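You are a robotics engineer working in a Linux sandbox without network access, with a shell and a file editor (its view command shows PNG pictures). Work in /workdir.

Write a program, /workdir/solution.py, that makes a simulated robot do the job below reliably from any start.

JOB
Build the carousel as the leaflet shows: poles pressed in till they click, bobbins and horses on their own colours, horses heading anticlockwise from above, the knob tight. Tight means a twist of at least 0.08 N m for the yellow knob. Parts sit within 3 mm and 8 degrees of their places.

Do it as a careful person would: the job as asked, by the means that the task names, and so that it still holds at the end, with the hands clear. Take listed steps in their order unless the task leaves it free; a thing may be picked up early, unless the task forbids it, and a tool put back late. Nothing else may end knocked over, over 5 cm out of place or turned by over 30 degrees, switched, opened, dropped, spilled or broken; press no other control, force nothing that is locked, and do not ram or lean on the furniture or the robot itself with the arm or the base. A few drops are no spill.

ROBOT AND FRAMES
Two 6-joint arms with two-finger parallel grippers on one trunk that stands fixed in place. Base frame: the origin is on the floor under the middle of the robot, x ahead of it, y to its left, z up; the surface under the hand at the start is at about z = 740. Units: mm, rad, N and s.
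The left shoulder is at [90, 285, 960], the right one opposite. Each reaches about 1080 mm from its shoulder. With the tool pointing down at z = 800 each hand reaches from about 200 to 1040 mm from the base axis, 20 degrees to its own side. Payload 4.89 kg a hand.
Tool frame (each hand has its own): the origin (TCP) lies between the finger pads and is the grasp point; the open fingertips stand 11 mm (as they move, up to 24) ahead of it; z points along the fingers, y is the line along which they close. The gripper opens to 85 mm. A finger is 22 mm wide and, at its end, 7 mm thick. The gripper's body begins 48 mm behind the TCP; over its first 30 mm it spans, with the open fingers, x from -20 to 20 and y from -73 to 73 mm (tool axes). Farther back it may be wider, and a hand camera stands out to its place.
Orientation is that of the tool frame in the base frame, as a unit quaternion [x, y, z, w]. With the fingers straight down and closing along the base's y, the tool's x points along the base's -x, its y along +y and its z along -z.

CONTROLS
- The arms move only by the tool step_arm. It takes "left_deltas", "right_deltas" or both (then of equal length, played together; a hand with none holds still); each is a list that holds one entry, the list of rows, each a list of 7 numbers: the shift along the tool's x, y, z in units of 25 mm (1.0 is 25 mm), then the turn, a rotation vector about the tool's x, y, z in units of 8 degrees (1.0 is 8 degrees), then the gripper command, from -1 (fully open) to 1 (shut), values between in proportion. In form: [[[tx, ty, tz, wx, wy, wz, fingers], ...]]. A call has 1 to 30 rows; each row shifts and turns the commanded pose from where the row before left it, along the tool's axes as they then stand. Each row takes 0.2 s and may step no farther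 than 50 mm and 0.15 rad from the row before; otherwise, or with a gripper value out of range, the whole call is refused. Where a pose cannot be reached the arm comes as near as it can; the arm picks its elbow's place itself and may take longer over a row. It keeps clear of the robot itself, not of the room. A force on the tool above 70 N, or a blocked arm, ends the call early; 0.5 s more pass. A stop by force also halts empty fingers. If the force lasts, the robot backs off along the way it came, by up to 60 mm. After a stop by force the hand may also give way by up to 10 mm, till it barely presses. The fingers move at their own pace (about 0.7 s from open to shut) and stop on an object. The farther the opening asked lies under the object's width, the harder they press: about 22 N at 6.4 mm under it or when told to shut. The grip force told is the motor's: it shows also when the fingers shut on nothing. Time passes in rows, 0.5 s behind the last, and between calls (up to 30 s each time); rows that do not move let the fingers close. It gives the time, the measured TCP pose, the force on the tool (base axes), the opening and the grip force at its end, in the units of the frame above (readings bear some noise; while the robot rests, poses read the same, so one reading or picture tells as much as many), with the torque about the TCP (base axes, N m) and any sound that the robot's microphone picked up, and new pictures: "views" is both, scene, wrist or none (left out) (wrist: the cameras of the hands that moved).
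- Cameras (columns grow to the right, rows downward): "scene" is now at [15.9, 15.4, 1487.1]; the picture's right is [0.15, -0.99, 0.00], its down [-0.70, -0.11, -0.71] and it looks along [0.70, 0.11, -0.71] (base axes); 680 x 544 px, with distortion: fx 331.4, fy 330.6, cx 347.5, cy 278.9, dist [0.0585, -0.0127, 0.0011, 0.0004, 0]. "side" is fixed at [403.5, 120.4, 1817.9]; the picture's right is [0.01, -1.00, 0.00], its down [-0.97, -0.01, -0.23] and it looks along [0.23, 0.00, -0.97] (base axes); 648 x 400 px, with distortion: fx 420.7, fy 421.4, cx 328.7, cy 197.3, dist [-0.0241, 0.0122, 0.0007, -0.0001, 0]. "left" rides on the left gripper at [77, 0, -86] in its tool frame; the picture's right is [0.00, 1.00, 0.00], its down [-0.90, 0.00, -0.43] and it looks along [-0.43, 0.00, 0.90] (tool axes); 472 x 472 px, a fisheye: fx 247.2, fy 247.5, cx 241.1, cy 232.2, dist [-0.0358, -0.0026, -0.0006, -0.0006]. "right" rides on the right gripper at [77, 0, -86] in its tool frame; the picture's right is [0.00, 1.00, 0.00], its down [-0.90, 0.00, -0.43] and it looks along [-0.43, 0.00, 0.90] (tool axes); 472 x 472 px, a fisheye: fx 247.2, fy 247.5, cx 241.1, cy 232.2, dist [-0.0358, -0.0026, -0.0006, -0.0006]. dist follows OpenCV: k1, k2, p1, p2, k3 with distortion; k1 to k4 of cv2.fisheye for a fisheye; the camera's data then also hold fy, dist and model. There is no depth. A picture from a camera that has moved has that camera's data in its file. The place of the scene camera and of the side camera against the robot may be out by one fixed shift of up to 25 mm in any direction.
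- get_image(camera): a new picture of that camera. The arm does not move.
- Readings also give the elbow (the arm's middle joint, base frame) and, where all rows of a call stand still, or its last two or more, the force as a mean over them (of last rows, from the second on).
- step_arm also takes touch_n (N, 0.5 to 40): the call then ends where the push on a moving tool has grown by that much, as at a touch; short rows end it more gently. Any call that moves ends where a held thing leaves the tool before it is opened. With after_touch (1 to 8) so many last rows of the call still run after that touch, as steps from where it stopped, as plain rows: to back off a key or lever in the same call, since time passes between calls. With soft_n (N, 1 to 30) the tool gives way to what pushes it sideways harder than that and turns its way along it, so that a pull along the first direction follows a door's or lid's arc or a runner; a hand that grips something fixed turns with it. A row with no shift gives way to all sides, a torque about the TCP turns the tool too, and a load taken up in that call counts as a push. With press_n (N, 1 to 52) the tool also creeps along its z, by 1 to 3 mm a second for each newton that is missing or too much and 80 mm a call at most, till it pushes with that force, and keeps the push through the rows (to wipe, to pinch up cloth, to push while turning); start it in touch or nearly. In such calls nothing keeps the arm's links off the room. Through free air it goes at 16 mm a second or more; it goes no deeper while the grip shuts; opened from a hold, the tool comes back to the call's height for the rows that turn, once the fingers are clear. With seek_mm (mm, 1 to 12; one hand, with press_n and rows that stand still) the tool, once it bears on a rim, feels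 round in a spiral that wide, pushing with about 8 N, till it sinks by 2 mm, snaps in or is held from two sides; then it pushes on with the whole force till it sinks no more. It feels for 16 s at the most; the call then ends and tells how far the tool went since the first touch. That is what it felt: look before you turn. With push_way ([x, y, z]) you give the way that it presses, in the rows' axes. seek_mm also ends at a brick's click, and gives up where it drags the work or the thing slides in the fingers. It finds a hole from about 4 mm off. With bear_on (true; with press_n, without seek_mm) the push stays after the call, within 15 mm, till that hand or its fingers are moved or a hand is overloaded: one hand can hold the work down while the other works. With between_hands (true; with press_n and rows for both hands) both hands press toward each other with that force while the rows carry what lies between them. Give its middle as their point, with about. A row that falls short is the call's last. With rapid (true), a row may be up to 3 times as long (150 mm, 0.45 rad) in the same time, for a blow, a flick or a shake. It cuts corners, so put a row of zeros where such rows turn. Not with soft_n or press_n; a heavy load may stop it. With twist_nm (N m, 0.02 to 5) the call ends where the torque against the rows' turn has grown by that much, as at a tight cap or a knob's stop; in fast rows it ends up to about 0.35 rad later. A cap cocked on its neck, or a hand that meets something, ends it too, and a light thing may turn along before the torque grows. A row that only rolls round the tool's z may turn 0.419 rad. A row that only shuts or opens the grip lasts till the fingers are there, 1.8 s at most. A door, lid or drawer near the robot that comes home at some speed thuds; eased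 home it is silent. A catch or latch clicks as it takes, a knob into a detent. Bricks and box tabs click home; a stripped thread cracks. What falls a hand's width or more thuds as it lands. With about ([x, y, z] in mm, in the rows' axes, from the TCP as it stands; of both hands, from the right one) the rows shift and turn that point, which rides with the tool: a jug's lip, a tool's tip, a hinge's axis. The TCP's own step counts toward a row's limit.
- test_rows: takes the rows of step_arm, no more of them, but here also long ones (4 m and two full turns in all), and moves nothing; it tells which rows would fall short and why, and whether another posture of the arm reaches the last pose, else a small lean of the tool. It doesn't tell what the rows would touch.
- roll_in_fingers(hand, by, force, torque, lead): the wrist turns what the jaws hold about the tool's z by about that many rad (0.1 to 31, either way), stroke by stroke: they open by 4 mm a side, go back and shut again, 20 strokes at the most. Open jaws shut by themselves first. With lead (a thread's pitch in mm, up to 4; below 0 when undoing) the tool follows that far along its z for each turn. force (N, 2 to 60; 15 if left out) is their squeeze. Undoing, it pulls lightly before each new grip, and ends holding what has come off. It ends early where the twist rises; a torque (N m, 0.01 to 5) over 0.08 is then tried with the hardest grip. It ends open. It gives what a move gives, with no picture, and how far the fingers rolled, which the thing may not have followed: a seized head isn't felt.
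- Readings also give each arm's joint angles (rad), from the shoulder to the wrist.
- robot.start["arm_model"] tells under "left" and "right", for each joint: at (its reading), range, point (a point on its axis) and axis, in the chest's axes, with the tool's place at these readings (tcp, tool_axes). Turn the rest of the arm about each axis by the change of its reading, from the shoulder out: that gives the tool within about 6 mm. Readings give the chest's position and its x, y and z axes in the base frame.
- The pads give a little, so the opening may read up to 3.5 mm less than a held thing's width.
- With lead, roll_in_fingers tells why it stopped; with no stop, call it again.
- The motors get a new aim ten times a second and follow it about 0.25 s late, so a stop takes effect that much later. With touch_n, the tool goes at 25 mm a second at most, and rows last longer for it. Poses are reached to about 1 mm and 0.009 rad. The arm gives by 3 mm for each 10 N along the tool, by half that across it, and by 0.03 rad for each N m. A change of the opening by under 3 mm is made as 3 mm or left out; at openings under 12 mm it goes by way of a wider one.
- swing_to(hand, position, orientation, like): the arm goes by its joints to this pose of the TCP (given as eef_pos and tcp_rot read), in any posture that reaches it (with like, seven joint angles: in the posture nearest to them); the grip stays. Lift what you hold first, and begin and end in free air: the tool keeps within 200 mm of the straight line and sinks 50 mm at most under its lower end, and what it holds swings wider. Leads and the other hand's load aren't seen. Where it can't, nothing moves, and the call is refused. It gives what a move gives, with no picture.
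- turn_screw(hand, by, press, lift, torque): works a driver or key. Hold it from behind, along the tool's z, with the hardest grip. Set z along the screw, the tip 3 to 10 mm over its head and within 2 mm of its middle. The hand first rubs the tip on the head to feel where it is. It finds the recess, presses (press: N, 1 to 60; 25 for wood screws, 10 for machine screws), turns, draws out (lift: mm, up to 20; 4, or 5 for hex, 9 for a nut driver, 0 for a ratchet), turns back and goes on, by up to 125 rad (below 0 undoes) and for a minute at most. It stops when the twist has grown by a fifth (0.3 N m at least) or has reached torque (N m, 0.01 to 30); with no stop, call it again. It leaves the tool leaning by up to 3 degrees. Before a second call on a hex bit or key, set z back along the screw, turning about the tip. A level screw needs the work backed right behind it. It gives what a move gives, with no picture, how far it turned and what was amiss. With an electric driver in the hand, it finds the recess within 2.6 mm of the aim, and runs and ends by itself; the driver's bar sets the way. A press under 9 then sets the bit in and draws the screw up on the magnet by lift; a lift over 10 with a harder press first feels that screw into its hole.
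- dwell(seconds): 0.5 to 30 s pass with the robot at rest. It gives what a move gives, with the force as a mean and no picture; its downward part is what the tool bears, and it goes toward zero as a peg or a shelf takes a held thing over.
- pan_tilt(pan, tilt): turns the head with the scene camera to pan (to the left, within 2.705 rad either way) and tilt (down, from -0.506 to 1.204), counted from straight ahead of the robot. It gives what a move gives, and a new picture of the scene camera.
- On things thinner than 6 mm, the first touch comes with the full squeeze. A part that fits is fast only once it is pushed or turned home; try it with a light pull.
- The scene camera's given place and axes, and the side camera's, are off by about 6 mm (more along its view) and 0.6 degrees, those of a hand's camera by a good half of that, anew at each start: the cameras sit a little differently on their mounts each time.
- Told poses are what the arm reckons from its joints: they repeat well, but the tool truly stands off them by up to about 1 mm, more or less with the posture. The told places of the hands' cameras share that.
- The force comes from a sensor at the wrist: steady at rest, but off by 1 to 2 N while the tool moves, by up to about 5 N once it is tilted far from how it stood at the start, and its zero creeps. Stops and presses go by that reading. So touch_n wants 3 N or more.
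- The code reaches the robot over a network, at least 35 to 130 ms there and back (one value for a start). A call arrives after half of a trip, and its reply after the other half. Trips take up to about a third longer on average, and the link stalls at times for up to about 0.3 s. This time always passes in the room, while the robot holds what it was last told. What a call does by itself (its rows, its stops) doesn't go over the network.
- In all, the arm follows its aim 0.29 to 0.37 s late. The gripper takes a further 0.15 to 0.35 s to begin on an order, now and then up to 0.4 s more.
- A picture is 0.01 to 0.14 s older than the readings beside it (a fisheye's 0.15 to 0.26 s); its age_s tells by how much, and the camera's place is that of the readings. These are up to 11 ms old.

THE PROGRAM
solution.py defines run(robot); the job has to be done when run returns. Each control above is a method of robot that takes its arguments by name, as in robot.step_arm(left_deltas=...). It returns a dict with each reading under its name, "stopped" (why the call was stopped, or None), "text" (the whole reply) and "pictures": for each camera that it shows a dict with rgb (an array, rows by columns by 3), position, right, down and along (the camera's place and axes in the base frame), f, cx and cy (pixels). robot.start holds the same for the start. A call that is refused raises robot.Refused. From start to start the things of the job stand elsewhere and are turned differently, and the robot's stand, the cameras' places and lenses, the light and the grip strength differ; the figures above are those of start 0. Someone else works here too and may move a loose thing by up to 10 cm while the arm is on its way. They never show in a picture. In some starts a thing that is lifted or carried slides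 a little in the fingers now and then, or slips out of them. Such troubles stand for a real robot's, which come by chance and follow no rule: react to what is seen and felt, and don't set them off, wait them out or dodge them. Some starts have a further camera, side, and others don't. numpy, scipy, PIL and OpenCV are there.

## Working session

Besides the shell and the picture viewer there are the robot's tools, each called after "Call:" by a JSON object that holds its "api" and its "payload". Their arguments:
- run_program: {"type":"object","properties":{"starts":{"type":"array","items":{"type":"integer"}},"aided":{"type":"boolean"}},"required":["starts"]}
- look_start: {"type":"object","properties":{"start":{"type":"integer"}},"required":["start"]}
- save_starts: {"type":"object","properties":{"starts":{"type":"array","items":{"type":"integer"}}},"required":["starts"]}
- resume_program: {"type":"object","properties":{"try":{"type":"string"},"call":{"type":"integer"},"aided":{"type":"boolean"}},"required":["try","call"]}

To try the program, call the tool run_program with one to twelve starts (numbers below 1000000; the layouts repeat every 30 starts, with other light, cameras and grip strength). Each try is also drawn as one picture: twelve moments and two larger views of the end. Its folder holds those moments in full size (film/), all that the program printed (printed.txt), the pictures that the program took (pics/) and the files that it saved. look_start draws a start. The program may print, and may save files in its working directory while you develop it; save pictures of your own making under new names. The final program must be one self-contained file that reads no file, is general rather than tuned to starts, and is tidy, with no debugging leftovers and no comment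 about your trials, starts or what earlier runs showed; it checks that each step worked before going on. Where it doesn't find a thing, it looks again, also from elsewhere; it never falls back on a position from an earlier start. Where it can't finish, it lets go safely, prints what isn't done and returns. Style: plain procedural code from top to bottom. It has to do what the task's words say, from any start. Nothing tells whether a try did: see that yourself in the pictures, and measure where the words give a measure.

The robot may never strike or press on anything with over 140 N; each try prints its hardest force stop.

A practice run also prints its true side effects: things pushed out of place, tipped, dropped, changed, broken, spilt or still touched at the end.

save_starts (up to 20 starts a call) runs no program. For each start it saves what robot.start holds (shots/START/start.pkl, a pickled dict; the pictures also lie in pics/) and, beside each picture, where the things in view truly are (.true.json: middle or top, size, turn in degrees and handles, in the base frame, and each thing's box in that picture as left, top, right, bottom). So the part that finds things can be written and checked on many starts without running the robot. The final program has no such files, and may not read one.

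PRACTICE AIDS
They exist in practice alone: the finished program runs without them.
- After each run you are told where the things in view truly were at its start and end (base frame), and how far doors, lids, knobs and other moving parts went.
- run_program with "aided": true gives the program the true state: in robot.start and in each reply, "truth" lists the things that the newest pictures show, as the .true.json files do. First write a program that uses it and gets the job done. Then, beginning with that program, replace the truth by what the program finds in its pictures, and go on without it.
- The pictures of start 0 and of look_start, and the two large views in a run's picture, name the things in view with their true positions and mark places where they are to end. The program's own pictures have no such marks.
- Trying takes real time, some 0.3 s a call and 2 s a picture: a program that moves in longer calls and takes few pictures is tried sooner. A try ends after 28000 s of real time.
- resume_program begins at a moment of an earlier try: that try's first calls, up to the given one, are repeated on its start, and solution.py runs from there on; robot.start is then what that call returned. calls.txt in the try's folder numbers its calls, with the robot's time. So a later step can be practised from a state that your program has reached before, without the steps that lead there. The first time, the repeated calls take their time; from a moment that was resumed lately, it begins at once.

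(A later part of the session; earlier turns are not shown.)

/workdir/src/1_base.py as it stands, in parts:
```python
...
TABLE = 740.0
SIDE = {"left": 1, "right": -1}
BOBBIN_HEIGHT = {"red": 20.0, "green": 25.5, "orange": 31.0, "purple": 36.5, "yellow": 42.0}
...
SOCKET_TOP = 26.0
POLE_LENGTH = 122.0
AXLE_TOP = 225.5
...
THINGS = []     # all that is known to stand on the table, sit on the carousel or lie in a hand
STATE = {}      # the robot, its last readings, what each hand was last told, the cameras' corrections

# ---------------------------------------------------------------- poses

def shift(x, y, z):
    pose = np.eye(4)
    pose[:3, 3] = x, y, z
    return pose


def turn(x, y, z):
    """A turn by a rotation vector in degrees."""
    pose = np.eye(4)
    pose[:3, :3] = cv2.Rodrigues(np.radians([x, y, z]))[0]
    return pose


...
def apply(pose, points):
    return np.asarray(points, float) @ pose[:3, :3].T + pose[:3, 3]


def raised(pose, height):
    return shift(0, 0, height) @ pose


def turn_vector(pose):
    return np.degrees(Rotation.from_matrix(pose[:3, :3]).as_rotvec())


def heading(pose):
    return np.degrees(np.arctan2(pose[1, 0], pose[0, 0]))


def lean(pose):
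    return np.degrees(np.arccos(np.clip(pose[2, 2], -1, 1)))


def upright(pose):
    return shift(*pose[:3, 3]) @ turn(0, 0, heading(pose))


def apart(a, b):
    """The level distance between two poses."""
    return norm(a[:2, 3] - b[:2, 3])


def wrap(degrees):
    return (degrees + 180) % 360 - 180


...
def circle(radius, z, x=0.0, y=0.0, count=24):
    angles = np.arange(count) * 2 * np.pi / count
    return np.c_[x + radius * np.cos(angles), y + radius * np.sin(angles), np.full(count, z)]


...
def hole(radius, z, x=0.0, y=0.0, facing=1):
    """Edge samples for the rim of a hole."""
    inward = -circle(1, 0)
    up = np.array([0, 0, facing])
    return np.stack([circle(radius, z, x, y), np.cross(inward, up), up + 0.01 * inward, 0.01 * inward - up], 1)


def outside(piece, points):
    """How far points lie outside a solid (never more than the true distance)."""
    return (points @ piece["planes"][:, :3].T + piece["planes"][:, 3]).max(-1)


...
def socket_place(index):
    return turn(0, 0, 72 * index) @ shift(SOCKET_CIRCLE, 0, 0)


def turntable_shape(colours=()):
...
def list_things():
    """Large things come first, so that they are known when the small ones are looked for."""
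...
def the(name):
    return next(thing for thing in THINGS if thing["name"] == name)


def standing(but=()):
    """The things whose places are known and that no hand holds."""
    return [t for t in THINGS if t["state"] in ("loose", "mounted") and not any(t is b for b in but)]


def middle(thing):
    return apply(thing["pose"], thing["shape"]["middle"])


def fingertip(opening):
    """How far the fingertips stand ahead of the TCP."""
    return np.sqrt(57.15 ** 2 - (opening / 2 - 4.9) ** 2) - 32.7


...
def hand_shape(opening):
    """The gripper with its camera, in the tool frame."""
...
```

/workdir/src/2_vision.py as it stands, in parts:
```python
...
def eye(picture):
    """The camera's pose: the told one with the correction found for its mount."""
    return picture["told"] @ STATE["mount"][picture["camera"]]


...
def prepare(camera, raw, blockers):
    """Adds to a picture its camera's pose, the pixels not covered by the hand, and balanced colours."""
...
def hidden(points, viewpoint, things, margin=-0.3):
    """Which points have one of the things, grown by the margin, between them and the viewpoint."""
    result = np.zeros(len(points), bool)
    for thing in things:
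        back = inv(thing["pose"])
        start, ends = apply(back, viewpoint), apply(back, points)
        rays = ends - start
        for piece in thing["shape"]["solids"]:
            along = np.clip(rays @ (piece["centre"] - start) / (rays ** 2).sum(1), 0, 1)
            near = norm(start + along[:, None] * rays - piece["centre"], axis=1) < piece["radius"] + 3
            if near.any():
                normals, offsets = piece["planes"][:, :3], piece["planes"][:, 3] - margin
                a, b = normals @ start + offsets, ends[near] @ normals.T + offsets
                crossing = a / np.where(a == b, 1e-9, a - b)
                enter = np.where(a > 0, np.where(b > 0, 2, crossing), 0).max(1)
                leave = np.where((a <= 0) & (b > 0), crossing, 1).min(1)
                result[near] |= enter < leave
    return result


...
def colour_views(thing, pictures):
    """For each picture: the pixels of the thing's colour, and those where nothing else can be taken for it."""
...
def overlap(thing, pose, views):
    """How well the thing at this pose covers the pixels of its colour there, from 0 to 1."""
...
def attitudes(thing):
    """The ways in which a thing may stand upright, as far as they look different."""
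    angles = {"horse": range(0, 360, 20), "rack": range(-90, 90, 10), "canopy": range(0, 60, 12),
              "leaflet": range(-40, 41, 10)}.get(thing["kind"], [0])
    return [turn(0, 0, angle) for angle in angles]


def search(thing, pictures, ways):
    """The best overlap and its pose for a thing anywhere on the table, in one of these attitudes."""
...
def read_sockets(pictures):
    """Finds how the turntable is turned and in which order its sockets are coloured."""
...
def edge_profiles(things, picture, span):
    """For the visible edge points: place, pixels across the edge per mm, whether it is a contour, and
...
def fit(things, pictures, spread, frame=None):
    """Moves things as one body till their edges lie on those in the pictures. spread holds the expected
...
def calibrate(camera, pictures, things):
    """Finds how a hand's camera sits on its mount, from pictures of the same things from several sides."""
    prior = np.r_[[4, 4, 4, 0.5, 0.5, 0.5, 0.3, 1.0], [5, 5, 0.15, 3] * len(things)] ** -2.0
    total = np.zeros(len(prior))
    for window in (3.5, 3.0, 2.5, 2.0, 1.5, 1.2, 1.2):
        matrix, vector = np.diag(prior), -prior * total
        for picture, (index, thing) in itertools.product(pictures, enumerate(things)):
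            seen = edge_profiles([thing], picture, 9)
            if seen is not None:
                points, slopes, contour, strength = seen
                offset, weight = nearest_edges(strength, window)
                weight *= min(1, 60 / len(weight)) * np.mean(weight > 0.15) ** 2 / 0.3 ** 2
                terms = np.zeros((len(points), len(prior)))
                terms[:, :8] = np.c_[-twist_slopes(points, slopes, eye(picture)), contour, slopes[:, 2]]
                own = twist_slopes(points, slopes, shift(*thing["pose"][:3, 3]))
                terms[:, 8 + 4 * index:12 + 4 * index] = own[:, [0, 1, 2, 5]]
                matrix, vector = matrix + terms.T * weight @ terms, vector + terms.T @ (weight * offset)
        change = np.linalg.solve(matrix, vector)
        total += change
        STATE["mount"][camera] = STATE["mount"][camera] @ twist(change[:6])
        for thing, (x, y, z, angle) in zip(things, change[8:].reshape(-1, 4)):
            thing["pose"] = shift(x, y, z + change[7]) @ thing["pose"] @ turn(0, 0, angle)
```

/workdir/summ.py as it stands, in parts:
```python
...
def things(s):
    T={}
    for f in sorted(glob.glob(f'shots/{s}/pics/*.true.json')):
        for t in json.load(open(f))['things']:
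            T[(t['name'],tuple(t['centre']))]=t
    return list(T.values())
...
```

View /workdir/v.png

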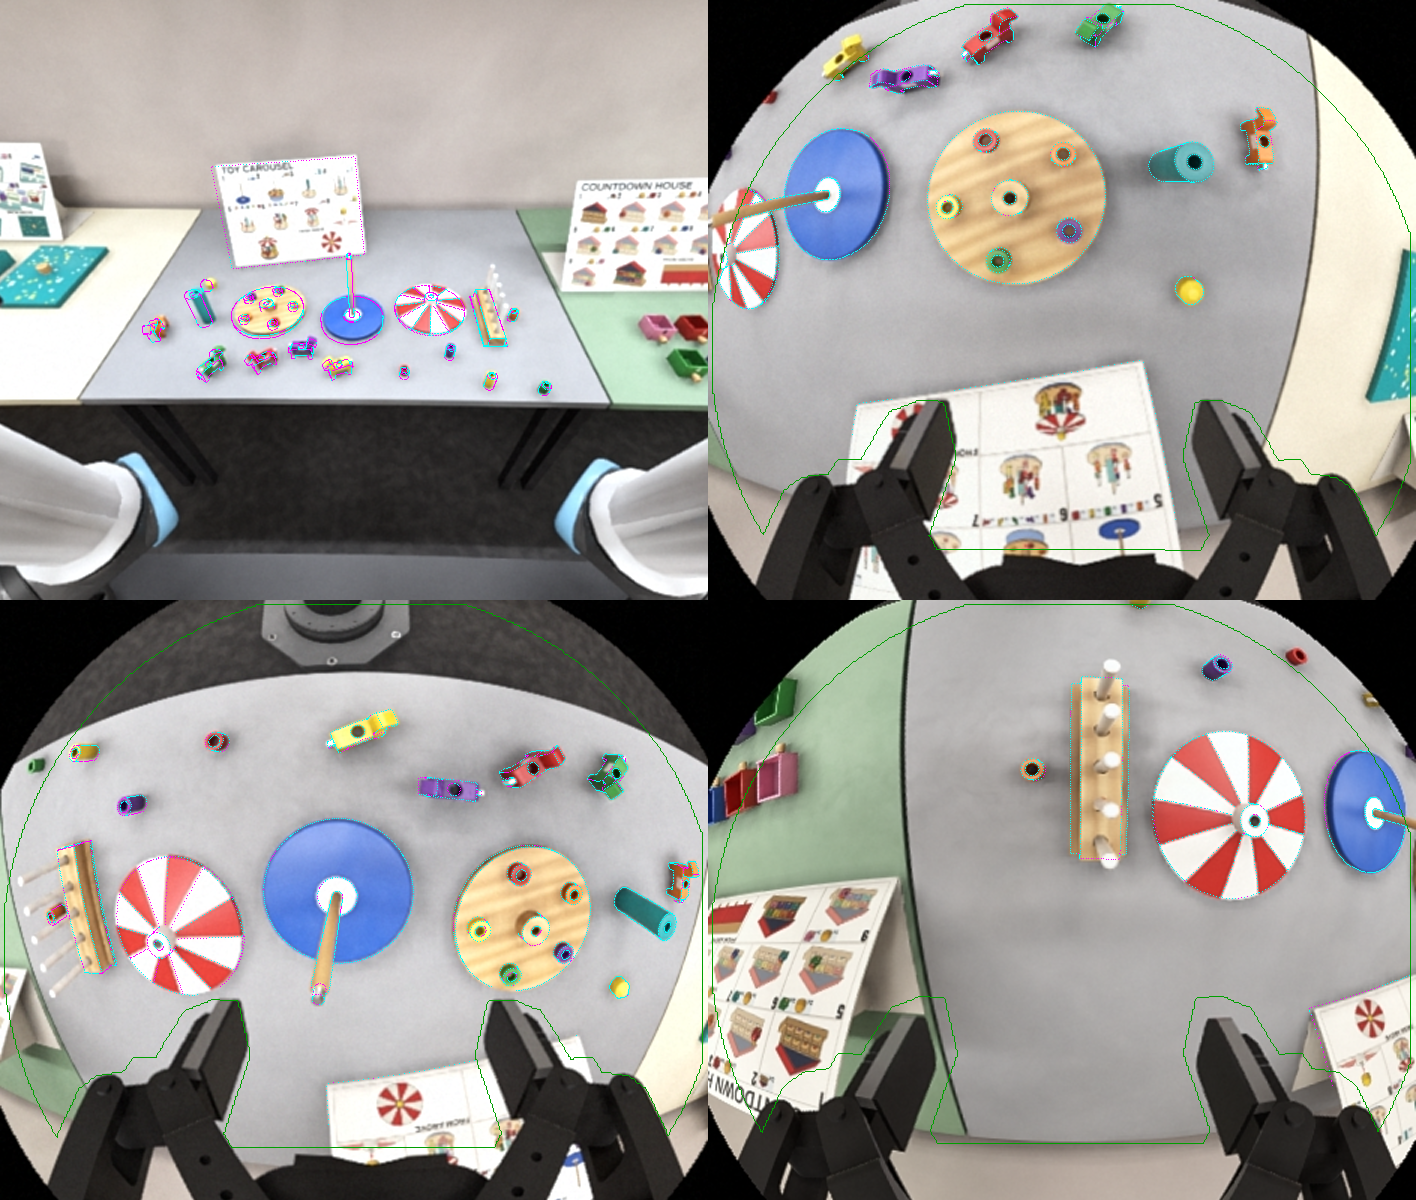

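```bash
cd /workdir; grep -E '^right \[ ?600. +-120' runs/007_start0/log.txt | awk '{for(i=1;i<=NF;i++) if($i=="w") printf "%s ", $(i+1)}'; 
python3 - <<'E'
s=open('/workdir/src/2_vision.py').read()
s=s.replace('''    total = np.zeros(len(prior))
    for window in (3.5, 3.0, 2.5, 2.0, 1.5, 1.2, 1.2):''','''    total = np.zeros(len(prior))
    for window in (5.0, 4.0, 3.0, 2.5, 2.0, 1.5, 1.2, 1.2):''').replace("edge_profiles([thing], picture, 9)","edge_profiles([thing], picture, 10)")
s+='''    for thing in things:
        thing["pose"][2, 3] = TABLE
'''
open('/workdir/src/2_vision.py','w').write(s)
s=open('/workdir/src/1_base.py').read()
s=s.replace('''

# ---------------------------------------------------------------- poses''','''

class Setback(Exception):
    """A step did not work; the text says what was seen or felt."""


# ---------------------------------------------------------------- poses''')
open('/workdir/src/1_base.py','w').write(s)
E
cat > src/3_motion.py <<'E'


# ---------------------------------------------------------------- reach and clearance

def pointing(angle, tilt=0):
    """The tool pointing down, turned about the vertical, and tilted so that its camera sinks."""
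    return turn(0, 0, angle) @ turn(0, 180 - tilt, 0)


def posture(hand, tool):
    """The arm's links and wrist roll for a tool pose, elbow up; None where that is out of reach."""
    side, axis = SIDE[hand], tool[:3, 2]
    base = np.array([60.0, 420.0 * side, 960.0])
    wrist = tool[:3, 3] - 242 * axis
    x, y = (wrist - base)[:2]
    if np.hypot(x, y) < 230 or side * tool[1, 3] < -380:
        return None
    swing = np.arctan2(y, x) + side * np.arcsin(134 / np.hypot(x, y))
    ahead, left = np.array([np.cos(swing), np.sin(swing), 0]), np.array([-np.sin(swing), np.cos(swing), 0])
    if abs(axis @ left) > 0.9 or abs(swing) > 1.6:
        return None
    link = np.cross(axis, left)
    link /= norm(link)
    bend = wrist - 100 * link
    out, up = (bend - base) @ ahead, bend[2] - base[2]
    stretch = np.hypot(out, up)
    if not 200 < stretch < 806:
        return None
    elbow_angle = np.arccos((stretch ** 2 - 425 ** 2 - 392 ** 2) / (2 * 425 * 392))
    shoulder = np.arctan2(out, up) - np.arctan2(392 * np.sin(elbow_angle), 425 + 392 * np.cos(elbow_angle))
    roll = np.degrees(np.arctan2(link @ tool[:3, 1], -link @ tool[:3, 0]))
    if abs(roll) > 170:
        return None
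    elbow = base + 425 * (np.sin(shoulder) * ahead + [0, 0, np.cos(shoulder)])
    return {"roll": roll, "stretch": stretch,
            "links": [(wrist + 45 * axis, wrist - 30 * axis), (wrist, bend - 30 * link),
                      (bend, bend + 157 * side * left), (bend + 127 * side * left, elbow)]}


def obstacles(things):
    return np.vstack([apply(thing["pose"], thing["shape"]["cloud"]) for thing in things] + [np.zeros((0, 3))])


def distance_to(solids, points, limit):
    """The least distance from points to solids, or the limit if that is less."""
    for piece in solids:
        near = points[((points - piece["centre"]) ** 2).sum(1) < (piece["radius"] + max(limit, 0)) ** 2]
        if len(near):
            limit = min(limit, outside(piece, near).min())
    return limit


def clearance(hand, tool, opening, cloud, load=None, limit=15.0):
    """The room between arm, hand and load on one side and the table and a cloud of points on the other.
    load is a thing's shape and the tool's pose in its frame. Poses out of reach have no room."""
    arm = posture(hand, tool)
    if arm is None:
        return -99.0
    model = hand_shape(round(opening))
    bodies = [(model["solids"] + model["camera"], tool)]
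    if load:
        bodies.append((load[0]["solids"], tool @ inv(load[1])))
    for solids, pose in bodies:
        corners = apply(pose, np.vstack([piece["corners"] for piece in solids]))
        low, high = corners.min(0), corners.max(0)
        near = cloud[cloud[:, 2] > low[2] - 15]
        near = near[((near > low - 15) & (near < high + 15)).all(1)]
        limit = distance_to(solids, apply(inv(pose), near), min(limit, low[2] - TABLE))
    for a, b in arm["links"]:
        near = cloud[cloud[:, 2] > min(a[2], b[2]) - 70] - a
        if len(near):
            along = np.clip(near @ (b - a) / ((b - a) @ (b - a)), 0, 1)
            limit = min(limit, norm(near - along[:, None] * (b - a), axis=1).min() - 55)
    return limit


def between(hand, start, goal, stride, degrees, eased=False):
    """Poses on the straight way to a goal, rolling the way that the wrist's range allows."""
    axis = np.cross(start[:3, 2], goal[:3, 2])
    tilt = axis / (norm(axis) + 1e-12) * np.degrees(np.arctan2(norm(axis), start[:3, 2] @ goal[:3, 2]))
    roll = heading(inv(turn(*tilt) @ start) @ goal)
    first, last = posture(hand, start), posture(hand, goal)
    if first and last:
        roll += 360 * round((last["roll"] - first["roll"] - roll) / 360)
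    way = goal[:3, 3] - start[:3, 3]
    count = int(np.ceil(max(norm(way) / stride, np.hypot(roll, norm(tilt)) / degrees, 1)))
    shares = np.r_[0.4, np.ones(count), 0.4] if eased else np.ones(count)
    attitude = shift(*-start[:3, 3]) @ start
    return [shift(*start[:3, 3] + way * s) @ turn(*tilt * s) @ attitude @ turn(0, 0, roll * s)
            for s in np.cumsum(shares) / shares.sum()]


def route(hand, start, goal, opening, load):
    """The corners of the shortest, lowest free way that could be found, or None."""
    cloud = obstacles(standing())
    ends = [clearance(hand, pose, opening, cloud, load) for pose in (start, goal)]
    if ends[1] < 0:
        return None
    midway = between(hand, start, goal, 1e6, 1e6, eased=True)[1]
    detours = [the("foot")["pose"][:2, 3] + offset for offset in circle(150, 0, count=8)[:, :2]]
    detours.append((start[:2, 3] + goal[:2, 3]) / 2 - [120, 0])
    ways = [[goal]]
    for height in np.arange(max(start[2, 3], goal[2, 3]), 1170, 35):
        over_start, over_goal = raised(start, height - start[2, 3]), raised(goal, height - goal[2, 3])
        ways += [[over_start, over_goal, goal], [over_start, goal], [over_goal, goal]]
        for spot, attitude in itertools.product(detours, (midway, goal)):
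            via = shift(*np.r_[spot, height] - attitude[:3, 3]) @ attitude
            ways += [[over_start, via, over_goal, goal], [via, over_goal, goal], [over_start, via, goal]]
    known = {}

    def free(a, b):
        key = (a.tobytes(), b.tobytes())
        if key not in known:
            known[key] = posture(hand, b) is not None and all(
                clearance(hand, pose, opening, cloud, load) > min(
                    12, *(room - 1 + 0.25 * apart(pose, end) for room, end in zip(ends, (start, goal))))
                for pose in between(hand, a, b, 14, 6))
        return known[key]

    def length(way):
        return norm(np.diff([pose[:3, 3] for pose in [start] + way], axis=0), axis=1).sum() + 15 * len(way)

    ends[0] = max(ends[0], -20)
    return next((way for way in sorted(ways, key=length) if all(map(free, [start] + way, way))), None)


# ---------------------------------------------------------------- moving and looking

def reading(hand, name):
    return STATE["readings"][f"{hand}_{name}"]


def tool_pose(hand):
    pose = shift(*reading(hand, "eef_pos"))
    pose[:3, :3] = Rotation.from_quat(reading(hand, "tcp_rot")).as_matrix()
    return pose


def held_by(hand):
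    return next((thing for thing in THINGS if thing["state"] == "held" and thing["hand"] == hand), None)


def load_of(hand):
    thing = held_by(hand)
    return thing and (thing["shape"], thing["hold"])


def command(control, **arguments):
    """Runs one of the robot's controls and keeps the readings and the held things' poses up to date."""
    robot = STATE["robot"]
    try:
        STATE["readings"] = getattr(robot, control)(**arguments)
    except robot.Refused as refusal:
        raise Setback(f"the robot refused a move: {refusal}") from refusal
    for thing in filter(None, map(held_by, SIDE)):
        thing["pose"] = tool_pose(thing["hand"]) @ inv(thing["hold"])
    return STATE["readings"]


def check_grip(hand):
    thing = held_by(hand)
    if thing and reading(hand, "width") < thing["width"] - 4:
        thing["state"] = "unseen"
        raise Setback(f"the {thing['name']} slipped out of the fingers")


def play(hand, poses, **options):
    """Takes the tool through poses, one to a row. Returns why it was stopped, or None."""
    fingers = float(np.clip(1 - STATE["opening"][hand] / 42.5, -1, 1))
    steps = [inv(a) @ b for a, b in zip([tool_pose(hand)] + poses, poses)]
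    rows = [[*map(float, step[:3, 3] / 25), *map(float, turn_vector(step) / 8), fingers] for step in steps]
    for first in range(0, len(rows), 30):
        stopped = command("step_arm", **{f"{hand}_deltas": [rows[first:first + 30]]}, **options)["stopped"]
        if stopped and held_by(hand):
            command("dwell", seconds=0.6)
        check_grip(hand)
        if stopped:
            return stopped
    return None


def move(hand, *corners):
    """Goes through free air along straight lines."""
    poses = [tool_pose(hand)]
    for corner in corners:
        if not np.allclose(corner, poses[-1], atol=1e-3):
            poses += between(hand, poses[-1], corner, 32 if held_by(hand) else 45, 8, eased=True) + [corner]
    stopped = play(hand, poses[1:-1])
    if stopped:
        raise Setback(f"the {hand} arm was stopped: {stopped}")
    if norm((tool_pose(hand) - corners[-1])[:3, 3]) > 12:
        raise Setback(f"the {hand} arm fell short of its aim")


def travel(hand, goal):
    way = route(hand, tool_pose(hand), goal, reading(hand, "width"), load_of(hand))
    if way is None:
        raise Setback(f"the {hand} arm has no free way")
    move(hand, *way)


def settle(hand, goal, point=(0, 0, 0), within=0.25):
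    """Corrects the last millimetre, till a point given in the tool frame stands where the goal has it."""
    for attempt in range(5):
        now = tool_pose(hand)
        error = apply(goal, point) - apply(now, point)
        skewed = attempt < 2 and norm(turn_vector(inv(now) @ goal)) > 0.45
        if not skewed and norm(error * [1, 1, 0.4]) < within:
            return
        aim = goal if skewed else shift(*error) @ now
        play(hand, between(hand, now, aim, 5, 2) + [aim])


def lower(hand, depth, stride, touch=5.0):
    """Goes straight down and stops at a touch. Returns whether it got there without one."""
    now = tool_pose(hand)
    return not play(hand, between(hand, now, raised(now, -depth), stride, 8), touch_n=touch)


def set_fingers(hand, opening):
    if opening != STATE["opening"][hand]:
        STATE["opening"][hand] = opening
        play(hand, [tool_pose(hand)] * 2)


def look(hand):
    """A picture from a hand's camera, taken at rest."""
    command("dwell", seconds=0.5)
    check_grip(hand)
    blockers = [{"shape": hand_shape(round(reading(hand, "width"))), "pose": tool_pose(hand)}]
    if held_by(hand):
        blockers.append(dict(held_by(hand)))
    return prepare(hand, STATE["robot"].get_image(camera=hand)["pictures"][hand], blockers)


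def camera_over(hand, spot, attitude):
    """The tool pose, in the given attitude, that brings the hand's camera to a spot."""
    return shift(*np.array(spot) - apply(attitude, [77, 0, -86])) @ attitude


def park(hand):
    goal = shift(380, 680 * SIDE[hand], 1080) @ pointing(0)
    if norm((tool_pose(hand) - goal)[:3, 3]) > 20:
        travel(hand, goal)


def take_over(hand):
    """Clears the table for one arm by parking the other."""
    park(next(other for other in SIDE if other != hand))
E
cat > src/4_skills.py <<'E'


# ---------------------------------------------------------------- getting to know the table

def overview(hand, forward=0):
    """Pictures of one half of the table from above everything that stands on it."""
    take_over(hand)
    set_fingers(hand, 85)
    side, pictures = SIDE[hand], []
    for x, y, angle in ((680, 450, -80), (500, 320, 0), (740, 300, 0), (640, 60, 70)):
        travel(hand, camera_over(hand, (x + forward, y * side, 1140), pointing(angle * side)))
        pictures.append(look(hand))
    return pictures


def put_poles_in_rack():
    for pole in THINGS:
        if pole.get("slot") is not None:
            pole.update(state="loose", pose=the("rack")["pose"] @ shift(38 * (pole["slot"] - 2), 0, 4))


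def recognise(pictures):
    for thing in THINGS:
        if thing["state"] == "unseen" and thing["kind"] != "pole":
            score, pose = search(thing, pictures, attitudes(thing))
            if score > 0.36:
                thing.update(pose=pose, state="loose")
                if thing["kind"] == "turntable" and not read_sockets(pictures):
                    thing["state"] = "unseen"


def landmarks():
    return [thing for thing in standing() if thing["kind"] not in ("leaflet", "pole")]


def calibrate_closely(hand, pictures):
    """Refines a camera's mount with near views of a small thing from three sides."""
    take_over(hand)
    cloud = obstacles(standing())
    home = shift(620, 60 * SIDE[hand], 0)
    small = sorted((t for t in landmarks() if t["kind"] in ("horse", "bobbin", "turntable")),
                   key=lambda t: apart(t["pose"], home) - 250 * (t["kind"] == "turntable"))
    for height, thing in itertools.product((930, 980, 1030, 1100), small):
        spot = (*thing["pose"][:2, 3], height)
        views = [camera_over(hand, spot, pointing(angle * SIDE[hand])) @ shift(35, 0, 0) for angle in range(120, -181, -30)]
        views = [view for view in views if clearance(hand, view, 85, cloud) >= 15]
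        if len(views) >= 7:
            break
    for view in views[:1] + views[len(views) // 2:][:1] + views[-1:]:
        travel(hand, view)
        pictures = pictures + [look(hand)]
    calibrate(hand, pictures, landmarks())


def survey():
    """Finds every thing, looking again from elsewhere for what is missing, and calibrates the hands' cameras."""
    list_things()
    pictures = []
    for forward in (0, -70, 25):
        for hand in SIDE:
            park(hand)
        pictures.append(prepare("scene", command("pan_tilt", pan=0.0, tilt=0.8)["pictures"]["scene"], []))
        for hand in SIDE:
            pictures += overview(hand, forward)
        recognise(pictures)
        missing = [t["name"] for t in THINGS if t["state"] == "unseen" and t["kind"] != "pole"]
        if not missing:
            break
    else:
        raise Setback("not found: " + ", ".join(missing))
    for hand in SIDE:
        calibrate(hand, [p for p in pictures if p["camera"] == hand], landmarks())
    put_poles_in_rack()
    for hand in reversed(SIDE):
        calibrate_closely(hand, [p for p in pictures if p["camera"] == hand])
    put_poles_in_rack()


def carousel():
    return [the("foot")] + [thing for thing in THINGS if thing["state"] == "mounted"]


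def company(thing):
    """The thing that shows best where this one is, followed by all that moves together with it."""
    if thing["kind"] == "rack" or thing.get("slot") is not None:
        return [the("rack")] + [t for t in THINGS if t.get("slot") is not None]
    return carousel() if thing["kind"] == "foot" or thing["state"] == "mounted" else [thing]


def carry_along(things, pose):
    """Gives the first thing a new pose and moves the others with it."""
    change = pose @ inv(things[0]["pose"])
    for thing in things:
        thing["pose"] = change @ thing["pose"]


def locate(thing, pictures):
    """Measures anew where a thing on the table stands. Returns how far it is from where it was thought to be."""
    before, group = thing["pose"], company(thing)
    views = colour_views(group[0], pictures[-1:])
    if overlap(group[0], group[0]["pose"], views) < 0.55:
        score, pose = search(group[0], pictures[-1:], attitudes(group[0]))
        if score < 0.45:
            raise Setback(f"the {group[0]['name']} is not where it was")
        carry_along(group, pose)
        pictures = pictures[-1:]
    fit(group, pictures, [2, 2, 0.7, 0, 0, 3 * (group[0]["kind"] in ("horse", "rack", "canopy", "turntable"))])
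    if thing["kind"] == "pole":
        fit([thing], pictures, [0.5, 0.5, 0, 0.7, 0.7, 0], thing["pose"])
    return apart(before, thing["pose"])


# ---------------------------------------------------------------- choosing grips and placings

def grip_of(thing):
    """The width gripped, the gripped point's height on the thing, and how far the fingertips pass it."""
    return {"turntable": (37.5, 31.5, 12), "column": (36, 98, 12), "pole": (12, 110, 16), "horse": (20, 30, 10),
            "bobbin": (22, BOBBIN_HEIGHT.get(thing["colour"], 0) - 3.5, 10), "canopy": (34, 48, 12),
            "knob": (29.5, 12, 8), "foot": (12, 195, 18)}[thing["kind"]]


def hold_on(thing, angle, tilt, along=0):
    """The tool's pose in the frame of a thing that it grips."""
    width, height, depth = grip_of(thing)
    return shift(along, 0, height) @ pointing(angle, tilt) @ shift(0, 0, depth - fingertip(width))


def seat_of(thing):
    """The pose in which a part belongs, and the height over it at which it meets its shaft or hole."""
    kind = thing["kind"]
    if kind in ("turntable", "column", "canopy", "knob"):
        height = {"turntable": 20, "column": 56, "canopy": 160, "knob": 213.5}[kind]
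        return raised(upright(the("foot")["pose"]), height), AXLE_TOP - height
    turntable = the("turntable")
    index = thing["socket"] if kind == "pole" else turntable["sockets"].index(thing["colour"])
    socket = turntable["pose"] @ socket_place(index) @ turn(0, 0, 90)
    if kind == "pole":
        return raised(upright(socket), POLE_SEAT), SOCKET_TOP - POLE_SEAT
    pole = next(t for t in THINGS if t.get("socket") == index)
    height = SOCKET_TOP + (BOBBIN_HEIGHT[thing["colour"]] - 14 if kind == "horse" else 0)
    entry = POLE_SEAT + POLE_LENGTH - height
    return shift(*apply(pole["pose"], [0, 0, POLE_LENGTH]) - [0, 0, entry]) @ turn(0, 0, heading(socket)), entry


POLE_SEAT = 4.0


def hover_height(thing):
    return seat_of(thing)[1] + (24 if thing["kind"] == "horse" else 8)


def choose_placing(thing, hand, hold, start):
    """The best (merit, turn on the seat, height left to slide) for putting a held part on, or None."""
    seat, entry = seat_of(thing)
    cloud = obstacles(standing([thing]))
    opening, hover = grip_of(thing)[0] + 8, hover_height(thing)
    options = []
    for angle in [0] if thing["kind"] == "horse" else range(0, 360, 20):
        tool = seat @ turn(0, 0, angle) @ hold
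        arm = posture(hand, raised(tool, hover + 15))
        if arm is None or abs(arm["roll"]) > 160:
            continue
        left = next((h for h in range(0, int(max(1, min(entry - 30, 36))), 3)
                     if clearance(hand, raised(tool, h), opening, cloud) > 2.5), None)
        if left is not None:
            rooms = [clearance(hand, raised(tool, h), opening, cloud) for h in np.linspace(left + 6, hover, 8)]
            if min(rooms) > 2.5:
                merit = min(*rooms, 10) + 0.5 * rooms[-1] - 0.3 * left - max(0, arm["stretch"] - 760) / 10
                options.append((merit - abs(arm["roll"] - posture(hand, start)["roll"]) / 60, angle, left))
    return max(options, default=None)


def grips(thing, hand, tilt, along, angles):
    """(merit, hold) for those of the grips that the hand can reach and has room for."""
    cloud = obstacles(standing([thing]))
    if thing["kind"] == "turntable":
        cloud = np.vstack([cloud] + [apply(thing["pose"], s["corners"]) for s in thing["shape"]["solids"][2:]])
    options = []
    for angle in angles:
        hold = hold_on(thing, angle, tilt, along)
        tool = thing["pose"] @ hold
        arm = posture(hand, raised(tool, 70))
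        if arm and abs(arm["roll"]) < 160 and clearance(hand, tool, grip_of(thing)[0], cloud) > 2:
            room = min(clearance(hand, raised(tool, h), grip_of(thing)[0] + 20, cloud + [0, 0, 12])
                       for h in (12, 35, 60))
            if room > 4:
                options.append((room - abs(arm["roll"]) / 60 - max(0, arm["stretch"] - 740) / 10, hold))
    return options


def choose_grip(thing):
    """The hand and hold with which a part can best be both taken and put on, or None."""
    kind = thing["kind"]
    if kind == "horse":
        families = [(tilt, along, [angle]) for tilt in (0, 15, -15, 28, -28) for along in (0,) for angle in (0, 180)]
    else:
        tilts = {"turntable": (41, -53), "knob": (0,), "pole": (0,)}.get(kind, (0, 20, 40))
        families = [(tilt, 0, range(0, 360, 15)) for tilt in tilts]
    best = (-np.inf, None)
    for (tilt, along, angles), hand in itertools.product(families, SIDE):
        merit, hold = max(grips(thing, hand, tilt, along, angles), key=lambda o: o[0], default=(-np.inf, None))
        merit -= abs(tilt) / 4 + abs(along) / 4
        if merit + 17.5 > best[0]:
            placing = choose_placing(thing, hand, hold, thing["pose"] @ hold)
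            if placing and merit + placing[0] > best[0]:
                best = (merit + placing[0], (hand, hold))
    return best[1]


def go_and_look(hand, tool, target, room):
    """Takes a picture of a target from near a tool pose, from straight above it where that is possible."""
    cloud, load = obstacles(standing()), load_of(hand)
    distance = apart(tool @ shift(77, 0, -86), shift(*target))
    ahead = -tool[:3, 0] * [1, 1, 0] / norm(tool[:2, 0])
    offsets = itertools.product((1, 0.5, 0, 1.5, 2), range(0, 200, 30))
    for share, rise in sorted(offsets, key=lambda o: 110 * abs(o[0] - 1) + o[1]):
        view = raised(shift(*ahead * distance * share) @ tool, rise)
        blockers = [{"shape": load[0], "pose": view @ inv(load[1])}] if load else []
        if (clearance(hand, view, reading(hand, "width"), cloud, load) >= room
                and not hidden(np.array([target]), apply(view, [77, 0, -86]), blockers, 3)[0]):
            way = route(hand, tool_pose(hand), view, reading(hand, "width"), load)
            if way:
                move(hand, *way)
                return look(hand)
    raise Setback(f"the {hand} hand finds no place to look from")


# ---------------------------------------------------------------- taking a part

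def pick(thing, hand, hold):
    """Looks at a part from above and again from close by, grips it and lifts it."""
    width = grip_of(thing)[0]
    take_over(hand)
    set_fingers(hand, width + 20)
    pictures = [go_and_look(hand, raised(thing["pose"] @ hold, 60), middle(thing), 14)]
    if locate(thing, pictures) > 6:
        raise Setback(f"the {thing['name']} has been moved")
    travel(hand, raised(thing["pose"] @ hold, 40))
    pictures.append(look(hand))
    if locate(thing, pictures) > 4:
        raise Setback(f"the {thing['name']} has been moved")
    top = apply(thing["pose"], [0, 0, grip_of(thing)[1]])
    tool = shift(*top - [0, 0, grip_of(thing)[1]]) @ turn(0, 0, heading(thing["pose"])) @ hold
    settle(hand, raised(tool, 25), (0, 0, 12), 1.0)
    if not lower(hand, tool_pose(hand)[2, 3] - tool[2, 3], 5, 6):
        raise Setback(f"the fingers met something on the way to the {thing['name']}")
    settle(hand, tool, (0, 0, 12), 0.5)
    set_fingers(hand, max(width - 12, 1))
    command("dwell", seconds=0.5)
    if not -4.5 < reading(hand, "width") - width < 2:
        raise Setback(f"the fingers did not close on the {thing['name']}")
    hold = inv(thing["pose"]) @ tool_pose(hand)
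    thing.update(state="held", hand=hand, hold=hold, width=reading(hand, "width"), slot=None)
    lower(hand, -35, 5, 25)


def check_hold(thing, picture):
    """Measures how a part lies in the fingers."""
    tool = tool_pose(thing["hand"])
    share = fit([thing], [picture], [0.7, 0.6, 1.5, 0.4, 1.5, 0.5], tool @ shift(0, 0, 12))
    thing["hold"] = inv(thing["pose"]) @ tool
    picture["blockers"][1] = dict(thing)
    return share


# ---------------------------------------------------------------- putting a part on

def measure_carousel(pictures):
    parts = carousel()
    fit(parts, pictures, [1.5, 1.5, 0.7, 0.1, 0.1, 4 * (len(parts) > 1)], upright(parts[0]["pose"]))
    if len(parts) > 1:
        turning = [t for t in parts if t["kind"] in ("turntable", "pole", "bobbin", "horse")]
        fit(turning, pictures, [0.4, 0.4, 0.3, 0.15, 0.15, 0.5], upright(the("turntable")["pose"]))


def aim(thing, angle, height):
    """The tool pose that holds a part at a height over its seat, and its entering end in the tool frame."""
    end = apply(inv(thing["hold"]), [0, 0, 14 if thing["kind"] == "horse" else 0])
    return raised(seat_of(thing)[0], height) @ turn(0, 0, angle) @ thing["hold"], end


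def height_left(thing):
    return thing["pose"][2, 3] - seat_of(thing)[0][2, 3]


def release(thing, rise):
    hand = thing["hand"]
    thing["state"] = "unseen"
    set_fingers(hand, grip_of(thing)[0] + 8)
    lower(hand, -rise, 5, 12)


def mount(thing):
    hand, kind = thing["hand"], thing["kind"]
    _, angle, left = choose_placing(thing, hand, thing["hold"], tool_pose(hand))
    seat, entry = seat_of(thing)
    pictures = [go_and_look(hand, aim(thing, angle, hover_height(thing) + 10)[0], apply(seat, [0, 0, entry]), 14)]
    check_hold(thing, pictures[0])
    measure_carousel(pictures)
    _, angle, left = choose_placing(thing, hand, thing["hold"], tool_pose(hand))
    travel(hand, aim(thing, angle, hover_height(thing))[0])
    for attempt in range(3):
        pictures.append(look(hand))
        check_hold(thing, pictures[-1])
        measure_carousel(pictures)
        settle(hand, *aim(thing, angle, entry + 2.5))
        if kind == "knob":
            lower(hand, 8, 0.6, 3.5)
            break
        if lower(hand, 8 if kind == "pole" else 18, 0.8, 3.5) or height_left(thing) < entry - 3:
            break
        lower(hand, height_left(thing) - entry - 5, 3, 12)
        pictures = []
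    if kind == "pole":
        lower(hand, height_left(thing), 1.5, 4)
        play(hand, [tool_pose(hand)] * 15, press_n=28)
        lower(hand, 0, 1)
    elif kind == "knob":
        for _ in range(3):
            if command("roll_in_fingers", hand=hand, by=31, force=20, torque=0.12, lead=2.0)["stopped"]:
                break
    elif left:
        lower(hand, height_left(thing) - left, 5, 8)
    else:
        lower(hand, height_left(thing) - 4, 5, 8)
        lower(hand, height_left(thing) + 1, 0.8, 3.5)
    release(thing, hover_height(thing) - height_left(thing) + 10)
    thing.update(state="mounted", pose=seat_of(thing)[0] @ turn(0, 0, angle))
    picture = look(hand)
    measure_carousel([picture])
    fit([thing], [picture], [0.5, 0.5, 2, 0.5, 0.5, 3])


def run(robot):
    STATE.update(robot=robot, readings=robot.start, tint={}, opening={hand: 85 for hand in SIDE},
                 mount={camera: np.eye(4) for camera in ("scene", *SIDE)})
    survey()
    for index, pole in enumerate(t for t in THINGS if t["kind"] == "pole"):
        pole["socket"] = index
    build()


def build():
    for kind in ("turntable", "column", "pole", "bobbin", "horse", "canopy", "knob"):
        for thing in [t for t in THINGS if t["kind"] == kind and t["state"] != "mounted"]:
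            install(thing)
    for hand in SIDE:
        park(hand)


def install(thing):
    for attempt in range(3):
        try:
            pick(thing, *choose_grip(thing))
            break
        except Setback as setback:
            print(setback)
    mount(thing)
E
cat > dev/hooks.py <<'E'


# ======== development hooks (not part of the final program)
import pickle, time, os, sys, traceback
np.set_printoptions(precision=1, suppress=True, linewidth=200)
DEV = dict(n=0, truth={}, t0=time.time())
def log(*a):
    with open('log.txt', 'a') as f: print(*a, file=f)
def _truth(r):
    T = r.get('truth')
    if T:
        T = T['things'] if isinstance(T, dict) else T
        DEV['truth'] = T
def terr(t):
    c = [x for x in DEV['truth'] if t['name'] in x['name']]
    if not c: return ''
    x = min(c, key=lambda x: norm(middle(t) - x['centre']))
    if t['kind'] == 'pole' and norm(middle(t) - x['centre']) > 25: return ''
    return 'TRUE-err %s tilt %s' % (middle(t) - x['centre'], x['tilt']) + (' yaw %.1f' % wrap(heading(t['pose']) - x['yaw']) if t['kind'] == 'horse' else '')
class Spy:
    def __init__(s, r): s.r = r; s.Refused = r.Refused; s.start = r.start
    def __getattr__(s, name):
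        def f(**k):
            r = getattr(s.r, name)(**k); DEV['n'] += 1
            if name == 'get_image':
                _truth(r); return r
            if name == 'dwell' and 'sound' not in r['text']: return r
            h = k.get('hand') or ('left' if 'left_deltas' in k else 'right')
            who = [x.name for x in traceback.extract_stack() if x.name not in ('f', 'g', 'command', 'play')][-2:]
            o = {a: b for a, b in k.items() if 'deltas' not in a}
            extra = [l for l in r['text'].split('\n') if not l.startswith(('time_s', 'left_', 'right_', 'chest', 'head pan', 'truth'))]
            log('#%d t%.0f' % (DEV['n'], r['time_s']), '/'.join(who), h[0], len(k.get(h + '_deltas', [[]])[0]), o or '', np.array(r[h + '_eef_pos']), 'F', np.array(r[h + '_ft_force']), 'w', r[h + '_width'], 'g', r[h + '_finger_force'], ' | '.join(extra)[:400])
            return r
        return f
def wrapfn(name, after=None, before=None):
    orig = globals()[name]
    def g(*a, **k):
        b = before(*a, **k) if before else None
        t = time.time(); r = orig(*a, **k); DEV['dt'] = time.time() - t
        if after: after(r, b, *a, **k)
        return r
    globals()[name] = g
def _fit_after(r, b, things, pictures, spread, frame=None, **k):
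    t = things[0]; d = t['pose'] @ inv(b)
    log('   fit', t['name'], t['state'], len(things), 'pics', [p.get('id') for p in pictures], 'share %.2f' % r, 'moved', middle(t) - apply(b, t['shape']['middle']), turn_vector(d), 'at', t['pose'][:3, 3], 'lean %.1f' % lean(t['pose']), terr(t))
wrapfn('fit', _fit_after, lambda things, *a, **k: things[0]['pose'].copy())
def light(t): return {k: (v.copy() if isinstance(v, np.ndarray) else v) for k, v in t.items() if k != 'shape'}
def _prep_after(r, b, camera, raw, blockers):
    r['id'] = DEV['n']; os.makedirs('snap', exist_ok=True)
    pickle.dump(dict(camera=camera, raw=raw, readings={k: v for k, v in STATE['readings'].items() if k != 'pictures'}, things=[light(t) for t in THINGS], truth=DEV['truth'],
                     state={k: v for k, v in STATE.items() if k not in ('robot', 'readings')}), open('snap/%d.pkl' % DEV['n'], 'wb'))
wrapfn('prepare', _prep_after)
wrapfn('search', lambda r, b, t, *a, **k: log('   search', t['name'], '%.2f' % r[0], r[1][:3, 3], 'lean %.0f' % lean(r[1]), terr(dict(t, pose=r[1])), 'dt %.1f' % DEV['dt']))
wrapfn('calibrate', lambda r, b, c, *a: log('   calib', c, STATE['mount'][c][:3, 3], turn_vector(STATE['mount'][c]) * 10, 'dt %.1f' % DEV['dt']))
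wrapfn('choose_grip', lambda r, b, t, *a, **k: log('   grip', t['name'], r and (r[0], 'tilt %.0f' % (180 - lean(t['pose'] @ r[1])), r[1][:3, 3], 'roll %.0f' % posture(r[0], t['pose'] @ r[1])['roll']), 'dt %.1f' % DEV['dt']))
wrapfn('route', lambda r, b, *a: DEV['dt'] > 1.5 and log('   route', r and len(r), 'dt %.1f' % DEV['dt']))
def _install_before(t):
    log('=====', t['name'], 'call', DEV['n'], 'real %.0f' % (time.time() - DEV['t0']))
    pickle.dump(dict(things=[light(t) for t in THINGS], state={k: v for k, v in STATE.items() if k not in ('robot', 'readings')}), open('snap/state%d.pkl' % DEV['n'], 'wb'))
wrapfn('install', None, _install_before)
_print = print
def print(*a): log('PRINT', *a); _print(*a)
def restore(d):
    list_things()
    for t, l in zip(THINGS, d['things']):
        t.update(l)
        if 'sockets' in t: t['shape'] = turntable_shape(t['sockets'])
    STATE.update(d['state'])
_run = run
def run(robot):
    spy = Spy(robot)
    try:
        if RESUME:
            restore(pickle.load(open('/workdir/runs/%s/snap/state%d.pkl' % RESUME, 'rb'))); DEV['n'] = RESUME[1]
            os.makedirs('snap', exist_ok=True)
            STATE.update(robot=spy); command('dwell', seconds=0.5); build()
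        else:
            _run(spy)
    finally:
        log('END real %.0f cpu %.0f' % (time.time() - DEV['t0'], time.process_time()))
E
cat > mk.sh <<'E'
#!/bin/bash
# mk.sh [final | dev [run call]]
cd /workdir
cat src/[1-9]_*.py > solution.py
if [ "$1" != final ]; then
  if [ -n "$2" ]; then echo "RESUME=('$2',$3)" >> solution.py; else echo "RESUME=None" >> solution.py; fi
  cat dev/hooks.py >> solution.py
  [ -f dev/extra.py ] && cat dev/extra.py >> solution.py
fi
python3 -m py_compile solution.py
E
chmod +x mk.sh; ./mk.sh dev
```

```text
85.2 85.2 41.9 19.2 0.0 
```

Call:
{"api": "run_program", "payload": {"starts": [3], "aided": true}}

```text
start 3: the program crashed; ended at 4 s after 1 calls; force stops 0; side effects: none; picture: runs/009_start3/film.png
truly, at the start (base frame, mm): carousel foot middle [686.0, 64.0, 853.0], turned -87.0 degrees; carousel turntable middle [716.0, 278.0, 758.0], turned -2.0 degrees; centre column middle [544.0, 479.0, 792.0], turned 22.0 degrees; red bobbin middle [542.0, 88.0, 750.0], turned 119.0 degrees; red horse middle [479.0, 21.0, 769.0], turned -91.0 degrees; yellow bobbin middle [535.0, -260.0, 761.0], turned 132.0 degrees; yellow horse middle [461.0, 241.0, 769.0], turned -103.0 degrees; green bobbin middle [552.0, 38.0, 753.0], turned 49.0 degrees; green horse middle [814.0, 509.0, 769.0], turned -81.0 degrees; purple bobbin middle [612.0, -309.0, 758.0], turned 146.0 degrees; purple horse middle [632.0, 434.0, 769.0], turned -150.0 degrees; orange bobbin middle [578.0, 192.0, 755.0], turned 34.0 degrees; orange horse middle [478.0, 332.0, 769.0], turned -100.0 degrees; striped canopy middle [675.0, -170.0, 766.0], turned -89.0 degrees; white pole middle [737.0, -337.0, 805.0], turned -99.0 degrees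; white pole middle [774.0, -343.0, 805.0], turned -99.0 degrees
truly, at the end (base frame, mm): carousel foot middle [686.0, 64.0, 853.0], turned -87.0 degrees; carousel turntable middle [716.0, 278.0, 758.0], turned -2.0 degrees; centre column middle [544.0, 479.0, 792.0], turned 22.0 degrees; red bobbin middle [542.0, 88.0, 750.0], turned 119.0 degrees; red horse middle [479.0, 21.0, 769.0], turned -91.0 degrees; yellow bobbin middle [535.0, -260.0, 761.0], turned 132.0 degrees; yellow horse middle [461.0, 241.0, 769.0], turned -103.0 degrees; green bobbin middle [552.0, 38.0, 753.0], turned 49.0 degrees; green horse middle [814.0, 509.0, 769.0], turned -81.0 degrees; purple bobbin middle [612.0, -309.0, 758.0], turned 146.0 degrees; purple horse middle [632.0, 434.0, 769.0], turned -150.0 degrees; orange bobbin middle [578.0, 192.0, 755.0], turned 34.0 degrees; orange horse middle [478.0, 332.0, 769.0], turned -100.0 degrees; striped canopy middle [675.0, -170.0, 766.0], turned -89.0 degrees; white pole middle [737.0, -337.0, 805.0], turned -99.0 degrees; white pole middle [774.0, -343.0, 805.0], turned -99.0 degrees
Traceback (most recent call last):
  File "solution.py", line 1302, in run
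    _run(spy)
    ~~~~^^^^^
  File "solution.py", line 1202, in run
    survey()
    ~~~~~~^^
  File "solution.py", line 926, in survey
    park(hand)
    ~~~~^^^^^^
  File "solution.py", line 860, in park
    travel(hand, goal)
    ~~~~~~^^^^^^^^^^^^
  File "solution.py", line 815, in travel
    move(hand, *way)
    ~~~~^^^^^^^^^^^^
  File "solution.py", line 804, in move
    stopped = play(hand, poses[1:-1])
  File "solution.py", line 789, in play
    stopped = command("step_arm", **{f"{hand}_deltas": [rows[first:first + 30]]}, **options)["stopped"]
              ~~~~~~~^^^^^^^^^^^^^^^^^^^^^^^^^^^^^^^^^^^^^^^^^^^^^^^^^^^^^^^^^^^^^^^^^^^^^^^
  File "solution.py", line 768, in command
    STATE["readings"] = getattr(robot, control)(**arguments)
                        ~~~~~~~~~~~~~~~~~~~~~~~^^^^^^^^^^^^^
  File "solution.py", line 1256, in f
    log('#%d t%.0f' % (DEV['n'], r['time_s']), '/'.join(who), h[0], len(k.get(h + '_deltas', [[]])[0]), o or '', np.array(r[h + '_eef_pos']), 'F', np.array(r[h + '_ft_force']), 'w', r[h + '_width'], 'g', r[h + '_finger_force'], ' | '.join(extra)[:400])
    ~~~^^^^^^^^^^^^^^^^^^^^^^^^^^^^^^^^^^^^^^^^^^^^^^^^^^^^^^^^^^^^^^^^^^^^^^^^^^^^^^^^^^^^^^^^^^^^^^^^^^^^^^^^^^^^^^^^^^^^^^^^^^^^^^^^^^^^^^^^^^^^^^^^^^^^^^^^^^^^^^^^^^^^^^^^^^^^^^^^^^^^^^^^^^^^^^^^^^^^^^^^^^^^^^^^^^^^^^^^^^^^^^^^^^^^^^^^^^^^^^^^^^^^^
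  File "solution.py", line 1232, in log
    with open('log.txt', 'a') as f: print(*a, file=f)
                                    ~~~~~^^^^^^^^^^^^
TypeError: print() got an unexpected keyword argument 'file'

During handling of the above exception, another exception occurred:

Traceback (most recent call last):
  File "solution.py", line 1304, in run
    log('END real %.0f cpu %.0f' % (time.time() - DEV['t0'], time.process_time()))
    ~~~^^^^^^^^^^^^^^^^^^^^^^^^^^^^^^^^^^^^^^^^^^^^^^^^^^^^^^^^^^^^^^^^^^^^^^^^^^^
  File "solution.py", line 1232, in log
    with open('log.txt', 'a') as f: print(*a, file=f)
                                    ~~~~~^^^^^^^^^^^^
TypeError: print() got an unexpected keyword argument 'file'
```

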